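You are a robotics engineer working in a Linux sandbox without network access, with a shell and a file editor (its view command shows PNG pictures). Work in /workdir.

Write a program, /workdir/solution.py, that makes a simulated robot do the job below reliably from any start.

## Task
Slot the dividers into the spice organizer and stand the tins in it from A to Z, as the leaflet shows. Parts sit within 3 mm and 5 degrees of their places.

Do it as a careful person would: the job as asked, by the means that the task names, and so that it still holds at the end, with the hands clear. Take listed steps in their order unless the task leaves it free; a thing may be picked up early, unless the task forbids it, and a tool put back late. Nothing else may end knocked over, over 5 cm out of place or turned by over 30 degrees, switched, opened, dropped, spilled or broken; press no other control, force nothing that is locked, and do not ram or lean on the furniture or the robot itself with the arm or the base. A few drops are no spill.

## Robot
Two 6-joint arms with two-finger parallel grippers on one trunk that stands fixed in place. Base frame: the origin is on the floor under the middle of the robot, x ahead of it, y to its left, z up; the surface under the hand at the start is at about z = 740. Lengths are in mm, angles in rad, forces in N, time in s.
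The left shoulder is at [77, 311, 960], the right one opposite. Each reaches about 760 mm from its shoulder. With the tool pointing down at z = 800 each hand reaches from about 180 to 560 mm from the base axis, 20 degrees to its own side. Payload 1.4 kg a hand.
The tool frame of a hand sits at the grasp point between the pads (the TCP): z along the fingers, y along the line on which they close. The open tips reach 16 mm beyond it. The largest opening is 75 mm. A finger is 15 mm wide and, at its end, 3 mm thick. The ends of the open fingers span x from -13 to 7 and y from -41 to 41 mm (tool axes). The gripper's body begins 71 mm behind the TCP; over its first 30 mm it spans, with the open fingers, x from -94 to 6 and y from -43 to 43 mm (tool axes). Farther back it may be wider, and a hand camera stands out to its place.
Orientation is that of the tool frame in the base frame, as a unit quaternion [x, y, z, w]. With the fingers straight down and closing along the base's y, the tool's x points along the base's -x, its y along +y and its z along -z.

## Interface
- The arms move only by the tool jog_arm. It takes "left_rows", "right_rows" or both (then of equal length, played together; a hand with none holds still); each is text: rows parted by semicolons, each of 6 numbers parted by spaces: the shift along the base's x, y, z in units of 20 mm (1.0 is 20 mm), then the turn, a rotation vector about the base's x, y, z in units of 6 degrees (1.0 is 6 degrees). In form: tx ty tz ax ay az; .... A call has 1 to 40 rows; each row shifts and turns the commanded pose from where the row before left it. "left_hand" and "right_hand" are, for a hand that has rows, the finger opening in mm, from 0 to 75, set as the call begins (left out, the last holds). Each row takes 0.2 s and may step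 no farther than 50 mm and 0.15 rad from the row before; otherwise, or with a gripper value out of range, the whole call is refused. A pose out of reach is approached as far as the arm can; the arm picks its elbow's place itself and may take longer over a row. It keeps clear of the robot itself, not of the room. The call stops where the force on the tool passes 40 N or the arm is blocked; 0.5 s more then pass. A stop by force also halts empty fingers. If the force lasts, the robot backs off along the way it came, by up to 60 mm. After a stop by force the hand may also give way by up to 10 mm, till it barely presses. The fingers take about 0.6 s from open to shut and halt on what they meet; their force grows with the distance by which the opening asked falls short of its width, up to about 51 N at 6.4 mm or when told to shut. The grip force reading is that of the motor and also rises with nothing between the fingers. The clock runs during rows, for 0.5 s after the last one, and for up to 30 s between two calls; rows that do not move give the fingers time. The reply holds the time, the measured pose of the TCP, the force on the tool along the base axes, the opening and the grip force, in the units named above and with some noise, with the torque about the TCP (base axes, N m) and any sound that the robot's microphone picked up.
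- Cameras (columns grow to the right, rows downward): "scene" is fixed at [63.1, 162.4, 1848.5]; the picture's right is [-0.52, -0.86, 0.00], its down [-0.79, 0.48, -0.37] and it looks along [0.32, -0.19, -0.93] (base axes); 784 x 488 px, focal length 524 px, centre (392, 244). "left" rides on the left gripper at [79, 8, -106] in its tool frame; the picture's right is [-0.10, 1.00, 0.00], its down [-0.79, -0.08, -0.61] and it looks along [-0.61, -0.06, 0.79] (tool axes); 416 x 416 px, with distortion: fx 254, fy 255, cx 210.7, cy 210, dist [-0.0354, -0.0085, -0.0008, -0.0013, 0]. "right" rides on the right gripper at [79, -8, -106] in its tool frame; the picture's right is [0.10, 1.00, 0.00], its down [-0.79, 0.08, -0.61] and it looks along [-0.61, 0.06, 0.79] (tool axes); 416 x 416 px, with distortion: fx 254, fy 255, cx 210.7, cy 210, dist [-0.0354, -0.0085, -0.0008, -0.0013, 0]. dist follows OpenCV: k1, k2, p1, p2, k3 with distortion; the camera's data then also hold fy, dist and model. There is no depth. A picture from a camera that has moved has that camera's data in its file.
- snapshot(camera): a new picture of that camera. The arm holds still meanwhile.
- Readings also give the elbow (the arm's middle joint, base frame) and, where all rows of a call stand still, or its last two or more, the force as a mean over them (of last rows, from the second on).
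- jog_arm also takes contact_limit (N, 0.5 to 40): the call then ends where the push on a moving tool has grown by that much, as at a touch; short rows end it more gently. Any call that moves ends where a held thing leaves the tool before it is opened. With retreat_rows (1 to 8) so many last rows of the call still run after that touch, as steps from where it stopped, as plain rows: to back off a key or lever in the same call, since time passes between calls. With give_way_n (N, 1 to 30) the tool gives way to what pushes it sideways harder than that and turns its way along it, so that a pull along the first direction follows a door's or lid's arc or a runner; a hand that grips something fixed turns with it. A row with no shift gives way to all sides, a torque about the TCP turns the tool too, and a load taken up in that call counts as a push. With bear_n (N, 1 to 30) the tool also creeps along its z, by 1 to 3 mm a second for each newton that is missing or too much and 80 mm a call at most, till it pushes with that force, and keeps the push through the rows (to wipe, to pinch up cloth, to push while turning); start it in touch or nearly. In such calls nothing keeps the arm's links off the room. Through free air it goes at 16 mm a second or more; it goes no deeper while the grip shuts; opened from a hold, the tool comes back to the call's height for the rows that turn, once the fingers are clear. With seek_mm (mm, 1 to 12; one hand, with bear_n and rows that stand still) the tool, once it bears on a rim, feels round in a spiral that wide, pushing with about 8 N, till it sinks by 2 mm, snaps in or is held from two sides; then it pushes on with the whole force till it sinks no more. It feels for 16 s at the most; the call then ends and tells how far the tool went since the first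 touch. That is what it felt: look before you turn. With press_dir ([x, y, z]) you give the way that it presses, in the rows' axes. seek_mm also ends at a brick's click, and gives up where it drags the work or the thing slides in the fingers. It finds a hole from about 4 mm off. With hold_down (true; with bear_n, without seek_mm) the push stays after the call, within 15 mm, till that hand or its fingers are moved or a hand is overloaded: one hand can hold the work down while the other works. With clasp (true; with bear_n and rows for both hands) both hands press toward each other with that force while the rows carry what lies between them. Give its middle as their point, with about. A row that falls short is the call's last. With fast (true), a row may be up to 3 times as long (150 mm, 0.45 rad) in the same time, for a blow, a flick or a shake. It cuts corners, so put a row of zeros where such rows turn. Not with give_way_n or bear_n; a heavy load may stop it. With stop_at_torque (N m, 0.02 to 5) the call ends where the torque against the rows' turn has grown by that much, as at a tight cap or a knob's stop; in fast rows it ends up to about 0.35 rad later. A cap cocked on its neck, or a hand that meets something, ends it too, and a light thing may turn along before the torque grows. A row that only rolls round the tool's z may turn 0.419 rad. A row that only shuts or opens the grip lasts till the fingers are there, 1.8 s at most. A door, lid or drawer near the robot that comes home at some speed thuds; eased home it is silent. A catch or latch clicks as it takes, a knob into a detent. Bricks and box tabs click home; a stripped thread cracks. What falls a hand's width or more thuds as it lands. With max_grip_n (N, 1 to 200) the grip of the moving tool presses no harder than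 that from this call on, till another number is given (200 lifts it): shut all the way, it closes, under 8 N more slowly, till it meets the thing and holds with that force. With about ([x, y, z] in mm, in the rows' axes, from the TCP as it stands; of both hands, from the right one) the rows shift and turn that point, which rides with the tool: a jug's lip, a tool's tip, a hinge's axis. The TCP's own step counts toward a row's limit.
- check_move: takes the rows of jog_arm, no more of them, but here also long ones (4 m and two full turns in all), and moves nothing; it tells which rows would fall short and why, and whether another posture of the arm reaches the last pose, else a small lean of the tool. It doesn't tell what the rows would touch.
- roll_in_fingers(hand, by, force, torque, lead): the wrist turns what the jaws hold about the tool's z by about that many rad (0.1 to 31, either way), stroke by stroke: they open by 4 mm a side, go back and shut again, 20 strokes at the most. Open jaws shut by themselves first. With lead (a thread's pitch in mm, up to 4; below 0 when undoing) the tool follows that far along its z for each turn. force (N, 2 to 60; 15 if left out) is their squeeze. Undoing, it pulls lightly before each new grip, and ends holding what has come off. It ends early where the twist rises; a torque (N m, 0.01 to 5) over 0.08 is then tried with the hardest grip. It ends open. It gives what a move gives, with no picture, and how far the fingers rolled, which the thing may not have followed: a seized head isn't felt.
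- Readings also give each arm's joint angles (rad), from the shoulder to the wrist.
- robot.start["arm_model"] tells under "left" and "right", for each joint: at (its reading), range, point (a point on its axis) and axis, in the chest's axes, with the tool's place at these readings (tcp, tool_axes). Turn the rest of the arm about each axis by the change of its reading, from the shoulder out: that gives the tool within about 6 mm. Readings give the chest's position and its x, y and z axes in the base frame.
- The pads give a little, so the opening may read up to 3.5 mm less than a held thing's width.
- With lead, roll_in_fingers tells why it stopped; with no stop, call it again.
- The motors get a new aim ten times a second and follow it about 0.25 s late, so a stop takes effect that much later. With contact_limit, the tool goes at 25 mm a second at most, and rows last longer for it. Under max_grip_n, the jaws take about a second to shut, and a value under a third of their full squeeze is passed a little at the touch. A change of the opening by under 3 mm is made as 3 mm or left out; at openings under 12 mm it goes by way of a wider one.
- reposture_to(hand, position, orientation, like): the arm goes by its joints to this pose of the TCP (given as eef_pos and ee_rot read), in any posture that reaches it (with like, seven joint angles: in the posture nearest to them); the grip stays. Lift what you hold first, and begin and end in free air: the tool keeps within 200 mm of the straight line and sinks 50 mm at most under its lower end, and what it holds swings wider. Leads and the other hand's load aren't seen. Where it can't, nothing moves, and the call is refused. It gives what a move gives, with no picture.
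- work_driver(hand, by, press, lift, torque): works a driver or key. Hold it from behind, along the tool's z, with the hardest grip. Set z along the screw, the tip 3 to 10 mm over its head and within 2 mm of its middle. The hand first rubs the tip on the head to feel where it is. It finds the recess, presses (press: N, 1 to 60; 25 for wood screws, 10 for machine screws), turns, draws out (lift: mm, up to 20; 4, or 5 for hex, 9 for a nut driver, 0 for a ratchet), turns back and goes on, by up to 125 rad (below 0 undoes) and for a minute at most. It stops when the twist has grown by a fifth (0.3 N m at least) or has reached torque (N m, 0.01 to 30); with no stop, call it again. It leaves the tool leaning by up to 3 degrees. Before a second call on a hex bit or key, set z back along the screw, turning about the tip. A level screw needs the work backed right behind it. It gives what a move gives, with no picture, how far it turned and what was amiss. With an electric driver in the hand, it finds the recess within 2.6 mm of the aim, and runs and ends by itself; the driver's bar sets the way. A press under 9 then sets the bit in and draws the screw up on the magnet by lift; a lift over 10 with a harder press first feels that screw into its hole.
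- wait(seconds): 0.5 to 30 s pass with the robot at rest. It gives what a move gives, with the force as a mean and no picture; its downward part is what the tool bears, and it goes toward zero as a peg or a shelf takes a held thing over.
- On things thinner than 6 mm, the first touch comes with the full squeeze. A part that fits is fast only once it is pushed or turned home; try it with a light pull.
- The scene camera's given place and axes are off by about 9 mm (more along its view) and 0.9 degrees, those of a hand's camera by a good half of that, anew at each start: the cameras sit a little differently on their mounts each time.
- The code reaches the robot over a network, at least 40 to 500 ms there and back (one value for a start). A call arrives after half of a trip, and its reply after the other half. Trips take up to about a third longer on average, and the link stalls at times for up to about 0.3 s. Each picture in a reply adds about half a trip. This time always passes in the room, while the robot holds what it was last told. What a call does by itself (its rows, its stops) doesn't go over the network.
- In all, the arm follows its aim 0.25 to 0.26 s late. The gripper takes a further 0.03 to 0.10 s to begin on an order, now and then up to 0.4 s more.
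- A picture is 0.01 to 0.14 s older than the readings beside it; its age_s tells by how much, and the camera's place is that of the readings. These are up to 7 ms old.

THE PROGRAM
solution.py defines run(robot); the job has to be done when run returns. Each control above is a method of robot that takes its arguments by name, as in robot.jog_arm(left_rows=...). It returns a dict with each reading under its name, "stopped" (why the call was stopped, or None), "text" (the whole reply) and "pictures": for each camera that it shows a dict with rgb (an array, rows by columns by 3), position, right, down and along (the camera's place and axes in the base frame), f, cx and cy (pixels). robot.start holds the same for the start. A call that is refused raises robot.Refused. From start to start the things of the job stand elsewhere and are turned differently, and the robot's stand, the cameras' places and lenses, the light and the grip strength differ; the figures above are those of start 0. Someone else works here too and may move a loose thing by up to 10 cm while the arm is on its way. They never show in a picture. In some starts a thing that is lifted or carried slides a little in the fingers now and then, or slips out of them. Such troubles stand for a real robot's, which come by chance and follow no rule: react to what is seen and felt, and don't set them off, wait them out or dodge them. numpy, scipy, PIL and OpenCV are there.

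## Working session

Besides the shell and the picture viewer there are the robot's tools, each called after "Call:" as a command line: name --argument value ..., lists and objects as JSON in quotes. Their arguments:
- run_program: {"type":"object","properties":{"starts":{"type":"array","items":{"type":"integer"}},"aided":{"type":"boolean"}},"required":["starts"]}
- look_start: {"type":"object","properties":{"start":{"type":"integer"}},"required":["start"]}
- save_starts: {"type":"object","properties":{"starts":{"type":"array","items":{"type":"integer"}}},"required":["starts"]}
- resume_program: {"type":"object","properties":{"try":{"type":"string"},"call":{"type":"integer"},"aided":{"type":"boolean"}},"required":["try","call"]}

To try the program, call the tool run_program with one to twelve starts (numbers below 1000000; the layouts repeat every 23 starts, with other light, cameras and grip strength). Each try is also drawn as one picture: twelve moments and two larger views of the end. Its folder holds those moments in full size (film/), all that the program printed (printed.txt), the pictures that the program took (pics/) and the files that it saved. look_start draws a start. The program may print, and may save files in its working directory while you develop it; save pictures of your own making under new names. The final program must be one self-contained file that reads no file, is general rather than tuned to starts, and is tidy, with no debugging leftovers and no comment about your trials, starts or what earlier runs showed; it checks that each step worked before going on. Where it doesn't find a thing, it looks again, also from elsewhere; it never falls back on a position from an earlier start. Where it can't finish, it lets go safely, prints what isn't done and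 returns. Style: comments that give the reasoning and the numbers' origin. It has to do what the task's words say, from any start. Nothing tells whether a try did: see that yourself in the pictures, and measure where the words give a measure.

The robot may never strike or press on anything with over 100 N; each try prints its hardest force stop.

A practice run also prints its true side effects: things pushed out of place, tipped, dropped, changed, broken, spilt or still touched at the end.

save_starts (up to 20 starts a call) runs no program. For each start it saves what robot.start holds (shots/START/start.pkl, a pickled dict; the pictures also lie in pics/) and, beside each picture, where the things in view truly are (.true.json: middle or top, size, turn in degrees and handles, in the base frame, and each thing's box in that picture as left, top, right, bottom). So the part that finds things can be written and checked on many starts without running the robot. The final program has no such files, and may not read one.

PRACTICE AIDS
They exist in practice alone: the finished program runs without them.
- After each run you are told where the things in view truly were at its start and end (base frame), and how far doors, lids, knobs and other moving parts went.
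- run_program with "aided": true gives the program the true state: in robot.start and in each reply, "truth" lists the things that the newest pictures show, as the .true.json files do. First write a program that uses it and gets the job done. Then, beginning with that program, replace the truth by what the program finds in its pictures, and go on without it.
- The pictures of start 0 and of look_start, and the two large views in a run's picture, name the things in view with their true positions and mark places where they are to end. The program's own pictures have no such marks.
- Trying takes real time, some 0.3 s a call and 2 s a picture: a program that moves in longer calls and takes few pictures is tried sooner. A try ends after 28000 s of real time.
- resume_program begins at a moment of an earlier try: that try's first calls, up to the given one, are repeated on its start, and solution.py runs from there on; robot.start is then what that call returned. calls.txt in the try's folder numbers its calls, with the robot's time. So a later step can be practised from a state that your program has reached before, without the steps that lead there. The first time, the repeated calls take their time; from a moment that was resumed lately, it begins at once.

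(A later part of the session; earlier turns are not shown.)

View /workdir/start0/pics/000_scene.png

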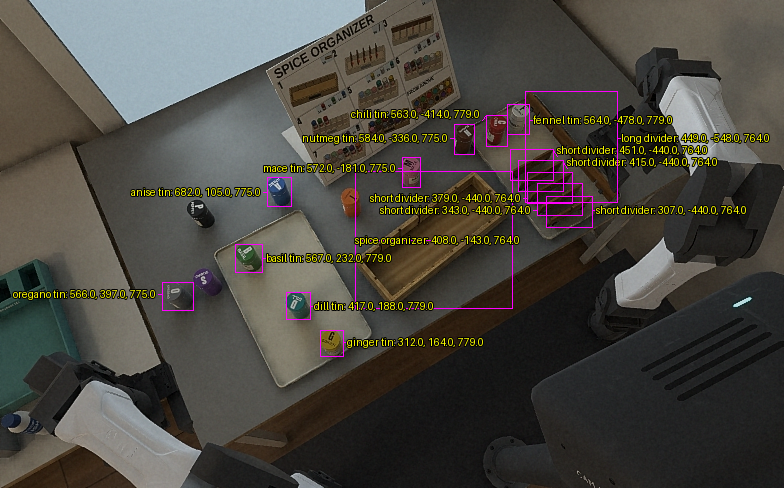

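View /workdir/v/s.png

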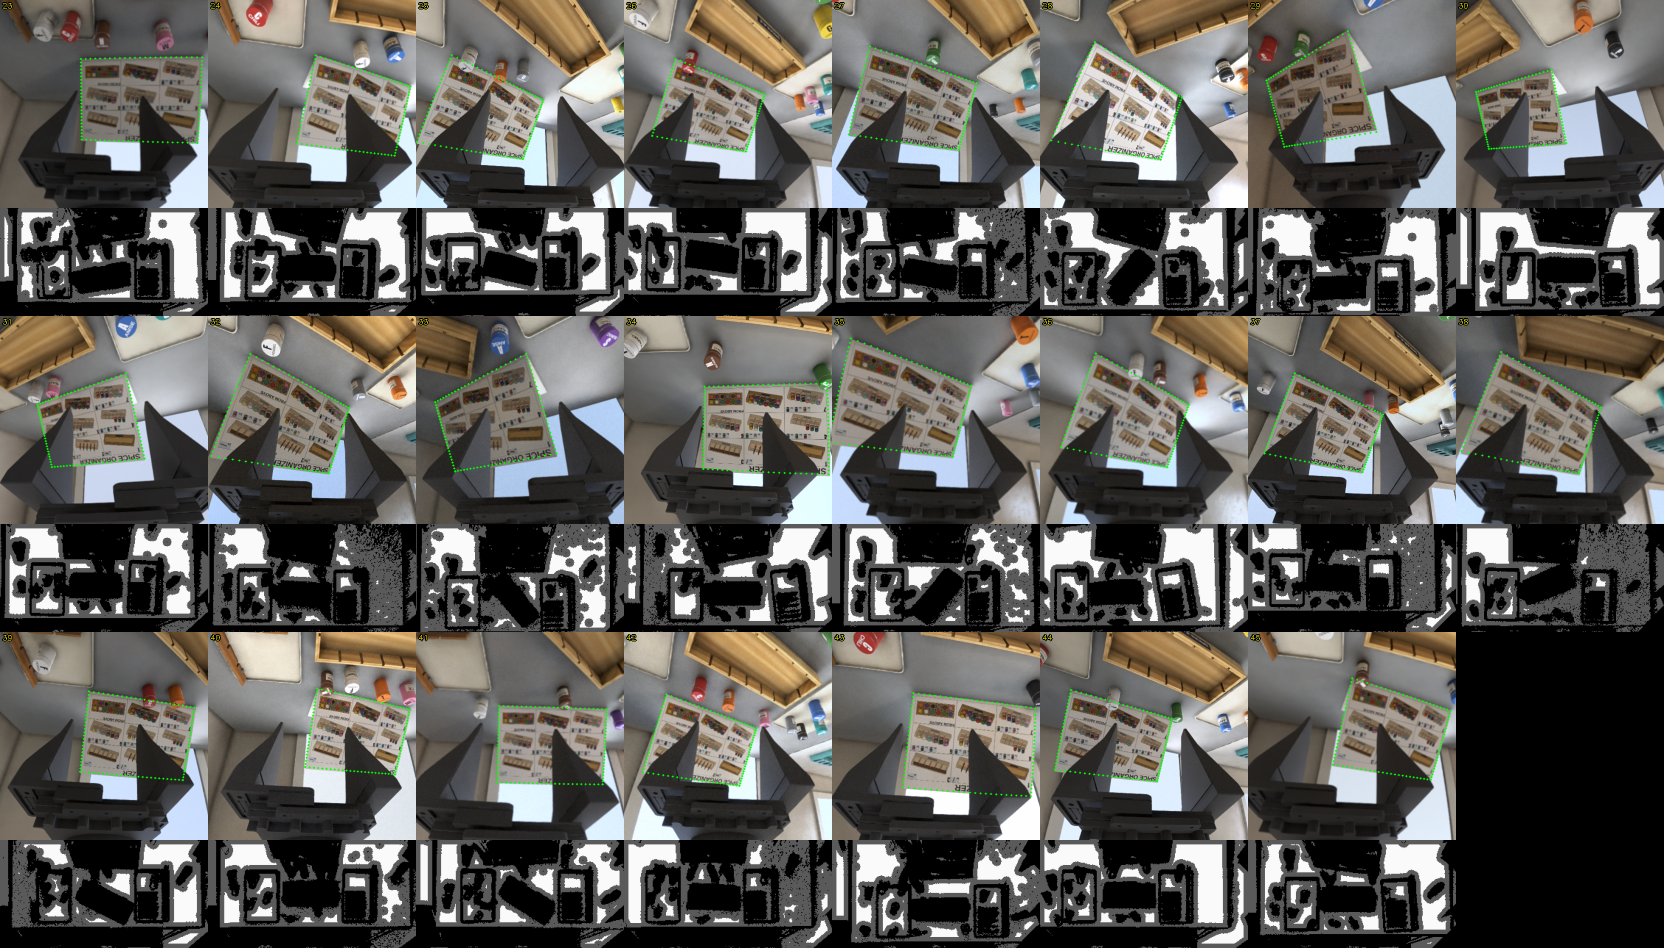

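```bash
cd /workdir && grep -n -B4 -A4 "left the tool" runs/028_start10/moves.txt | cut -c1-330 | head -30; echo; sed -n 30,62p runs/028_start0/moves.txt | cut -c1-150; cat runs/028_start10/printed.txt | tail; ls runs/028_start10
```

```text
82-276 r take 4  lag [-0.4  0.1 -0.3] 0.2 F [-2.8  0.6  0.8] w 20.5  
83-279 r take 5  lag [-0.5 -1.3  0.3] 0.2 F [1.1 0.9 0.3] w 20.5  
84-280 r take 0  lag [0.2 0.  0.2] 0.1 F [0.3 0.2 0.4] w 4.3  
85-282 r take 5 T lag [ 0.1  0.3 -1.1] 0.1 F [-0.4 -0.1 -1.5] w 4.3  
86:284 r take 6  lag [-0.2  1.  -2.5] 0.2 F [-0.7  0.2 -1.4] w 0.0 stopped in row 7 (right hand): the held thing left the tool; the commanded pose is now the measured one stopped in row 7 (right hand): the held thing left the tool; the commanded pose is now the measured one
87-288 r travel 14  lag [0.2 0.1 0.7] 0.2 F [-0.5 -0.5  1.6] w 0.0  
88-290 l travel 4  lag [-0.4  0.9 -1.2] 0.3 F [ 2.6 -0.6 -0.2] w 74.9  
89-292 r thread 3  lag [-1.4 -0.1 -1.3] 0.4 F [ 0.  -1.3 -0.8] w 0.0  
90-294 r thread 2 T lag [ 1.3 -0.1  1. ] 0.4 F [-0.8  1.   0.4] w 0.0  

124 r take 6  lag [ 0.1  0.3 -2.2] 0.2 F [-0.4  1.1 -1.4] w 4.4  
131 r travel 25  lag [-0.1 -0.1  2.6] 0.3 F [ 0.1 -0.4  0.8] w 4.4  
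138 l travel 29  lag [ 0.1  0.6 -0.5] 0.3 F [-2.4  1.2  0. ] w 75.0  
140 r thread 3  lag [-0.5 -0.9 -2.8] 0.4 F [1.6 0.2 0.2] w 4.4  
141 r thread 1 T lag [-0.7 -0.5  0.3] 0.4 F [-0.5 -0.5 -0.5] w 4.4  
148 r wipe 31 T lag [2.8 1.3 1.9] 0.7 F [-1.6 -1.6 -0.9] w 4.4  
152 r wipe 13 T lag [0.1 1.5 2. ] 0.8 F [-3.1 -2.3  0. ] w 4.4  
154 r push_home 4 T lag [-0.5  0.3  2.1] 0.4 F [ 0.9 -0.1 -0.4] w 4.4  
156 r push_home 5 T lag [-0.3  0.2  1.8] 0.4 F [-4.1 -4.   0.4] w 4.4  
158 r push_home 6 T lag [-0.3  0.4  4.6] 0.4 F [-0.2 -0.4  4.8] w 4.4  
159 r let_go 2  lag [0.1 0.1 1.1] 0.0 F [-0.9 -0.6 -0.7] w 4.4  
161 r let_go 0  lag [-0.1 -0.5  0. ] 0.3 F [ 1.6  1.9 -0.8] w 14.4  
163 r let_go 7  lag [ 1.1  1.  -1.2] 0.2 F [ 1.5 -0.4 -1.1] w 14.4  
169 r travel 23  lag [-0.7  1.2  1.3] 0.4 F [ 0.9 -0.4 -0.5] w 20.3  
171 r take 4  lag [ 0.4 -0.2  0.8] 0.3 F [-1.   0.5  1.6] w 20.3  
173 r take 5  lag [ 0.6 -0.6 -0.1] 0.2 F [ 0.4 -0.2  0.7] w 20.3  
175 r take 0  lag [ 0.1 -0.1  0.1] 0.2 F [ 0.1 -0.2  0.5] w 4.4  
177 r take 5 T lag [-0.9  0.3 -1.1] 0.1 F [ 0.4  0.1 -3.1] w 4.4  
179 r take 6  lag [-1.   0.9 -2.4] 0.2 F [ 0.6 -0.5 -0.5] w 4.4  
185 r travel 25  lag [ 1.1 -0.2  4. ] 0.4 F [-0.2 -0.4  0.5] w 4.4  
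187 l travel 4  lag [-1.2  0.1  1.1] 0.2 F [ 1.4 -1.1  0.3] w 75.0  
189 r thread 3  lag [-1.3 -0.7 -2. ] 0.6 F [-4.4 -1.4 -0.9] w 4.4  
191 r thread 2 T lag [0.  0.3 0.6] 0.2 F [-2.3 -1.3  0.7] w 4.4  
198 r wipe 31 T lag [2.8 1.1 0.8] 1.1 F [-3.1 -1.3  0.2] w 4.4  
202 r wipe 13 T lag [ 0.2  0.6 -0.2] 0.5 F [-3.  -0.4  1. ] w 4.4  
204 r push_home 4 T lag [0.1 0.4 0.8] 0.6 F [-0.5 -0.9 -0.1] w 4.4  
206 r push_home 5 T lag [0.1 0.2 0.5] 0.5 F [-0.6 -1.1  0.3] w 4.4  
208 r push_home 6 T lag [ 0.1 -0.2  4.6] 0.5 F [3.7 1.3 8.3] w 4.4  
209 r let_go 2  lag [0.2 0.2 0.6] 0.2 F [2.1 0.3 1.3] w 4.4  
211 r let_go 0  lag [ 0.1 -0.1  0. ] 0.0 F [ 0.4 -0.4 -0.7] w 14.4  
213 r let_go 7  lag [ 0.8  0.4 -2.4] 0.2 F [-0.2 -1.3 -1.2] w 14.4  
219 r travel 23  lag [-1.1 -0.1  2. ] 0.3 F [ 1.4 -1.3  0.3] w 20.3  
221 r take 4  lag [0.5 0.2 1.3] 0.5 F [0.5 0.6 1.2] w 20.3  
calls.txt
cp104.pkl
cp132.pkl
cp47.pkl
cp76.pkl
film
film.png
log.pkl
log.txt
moves.txt
pics
printed.txt
solution.py
```

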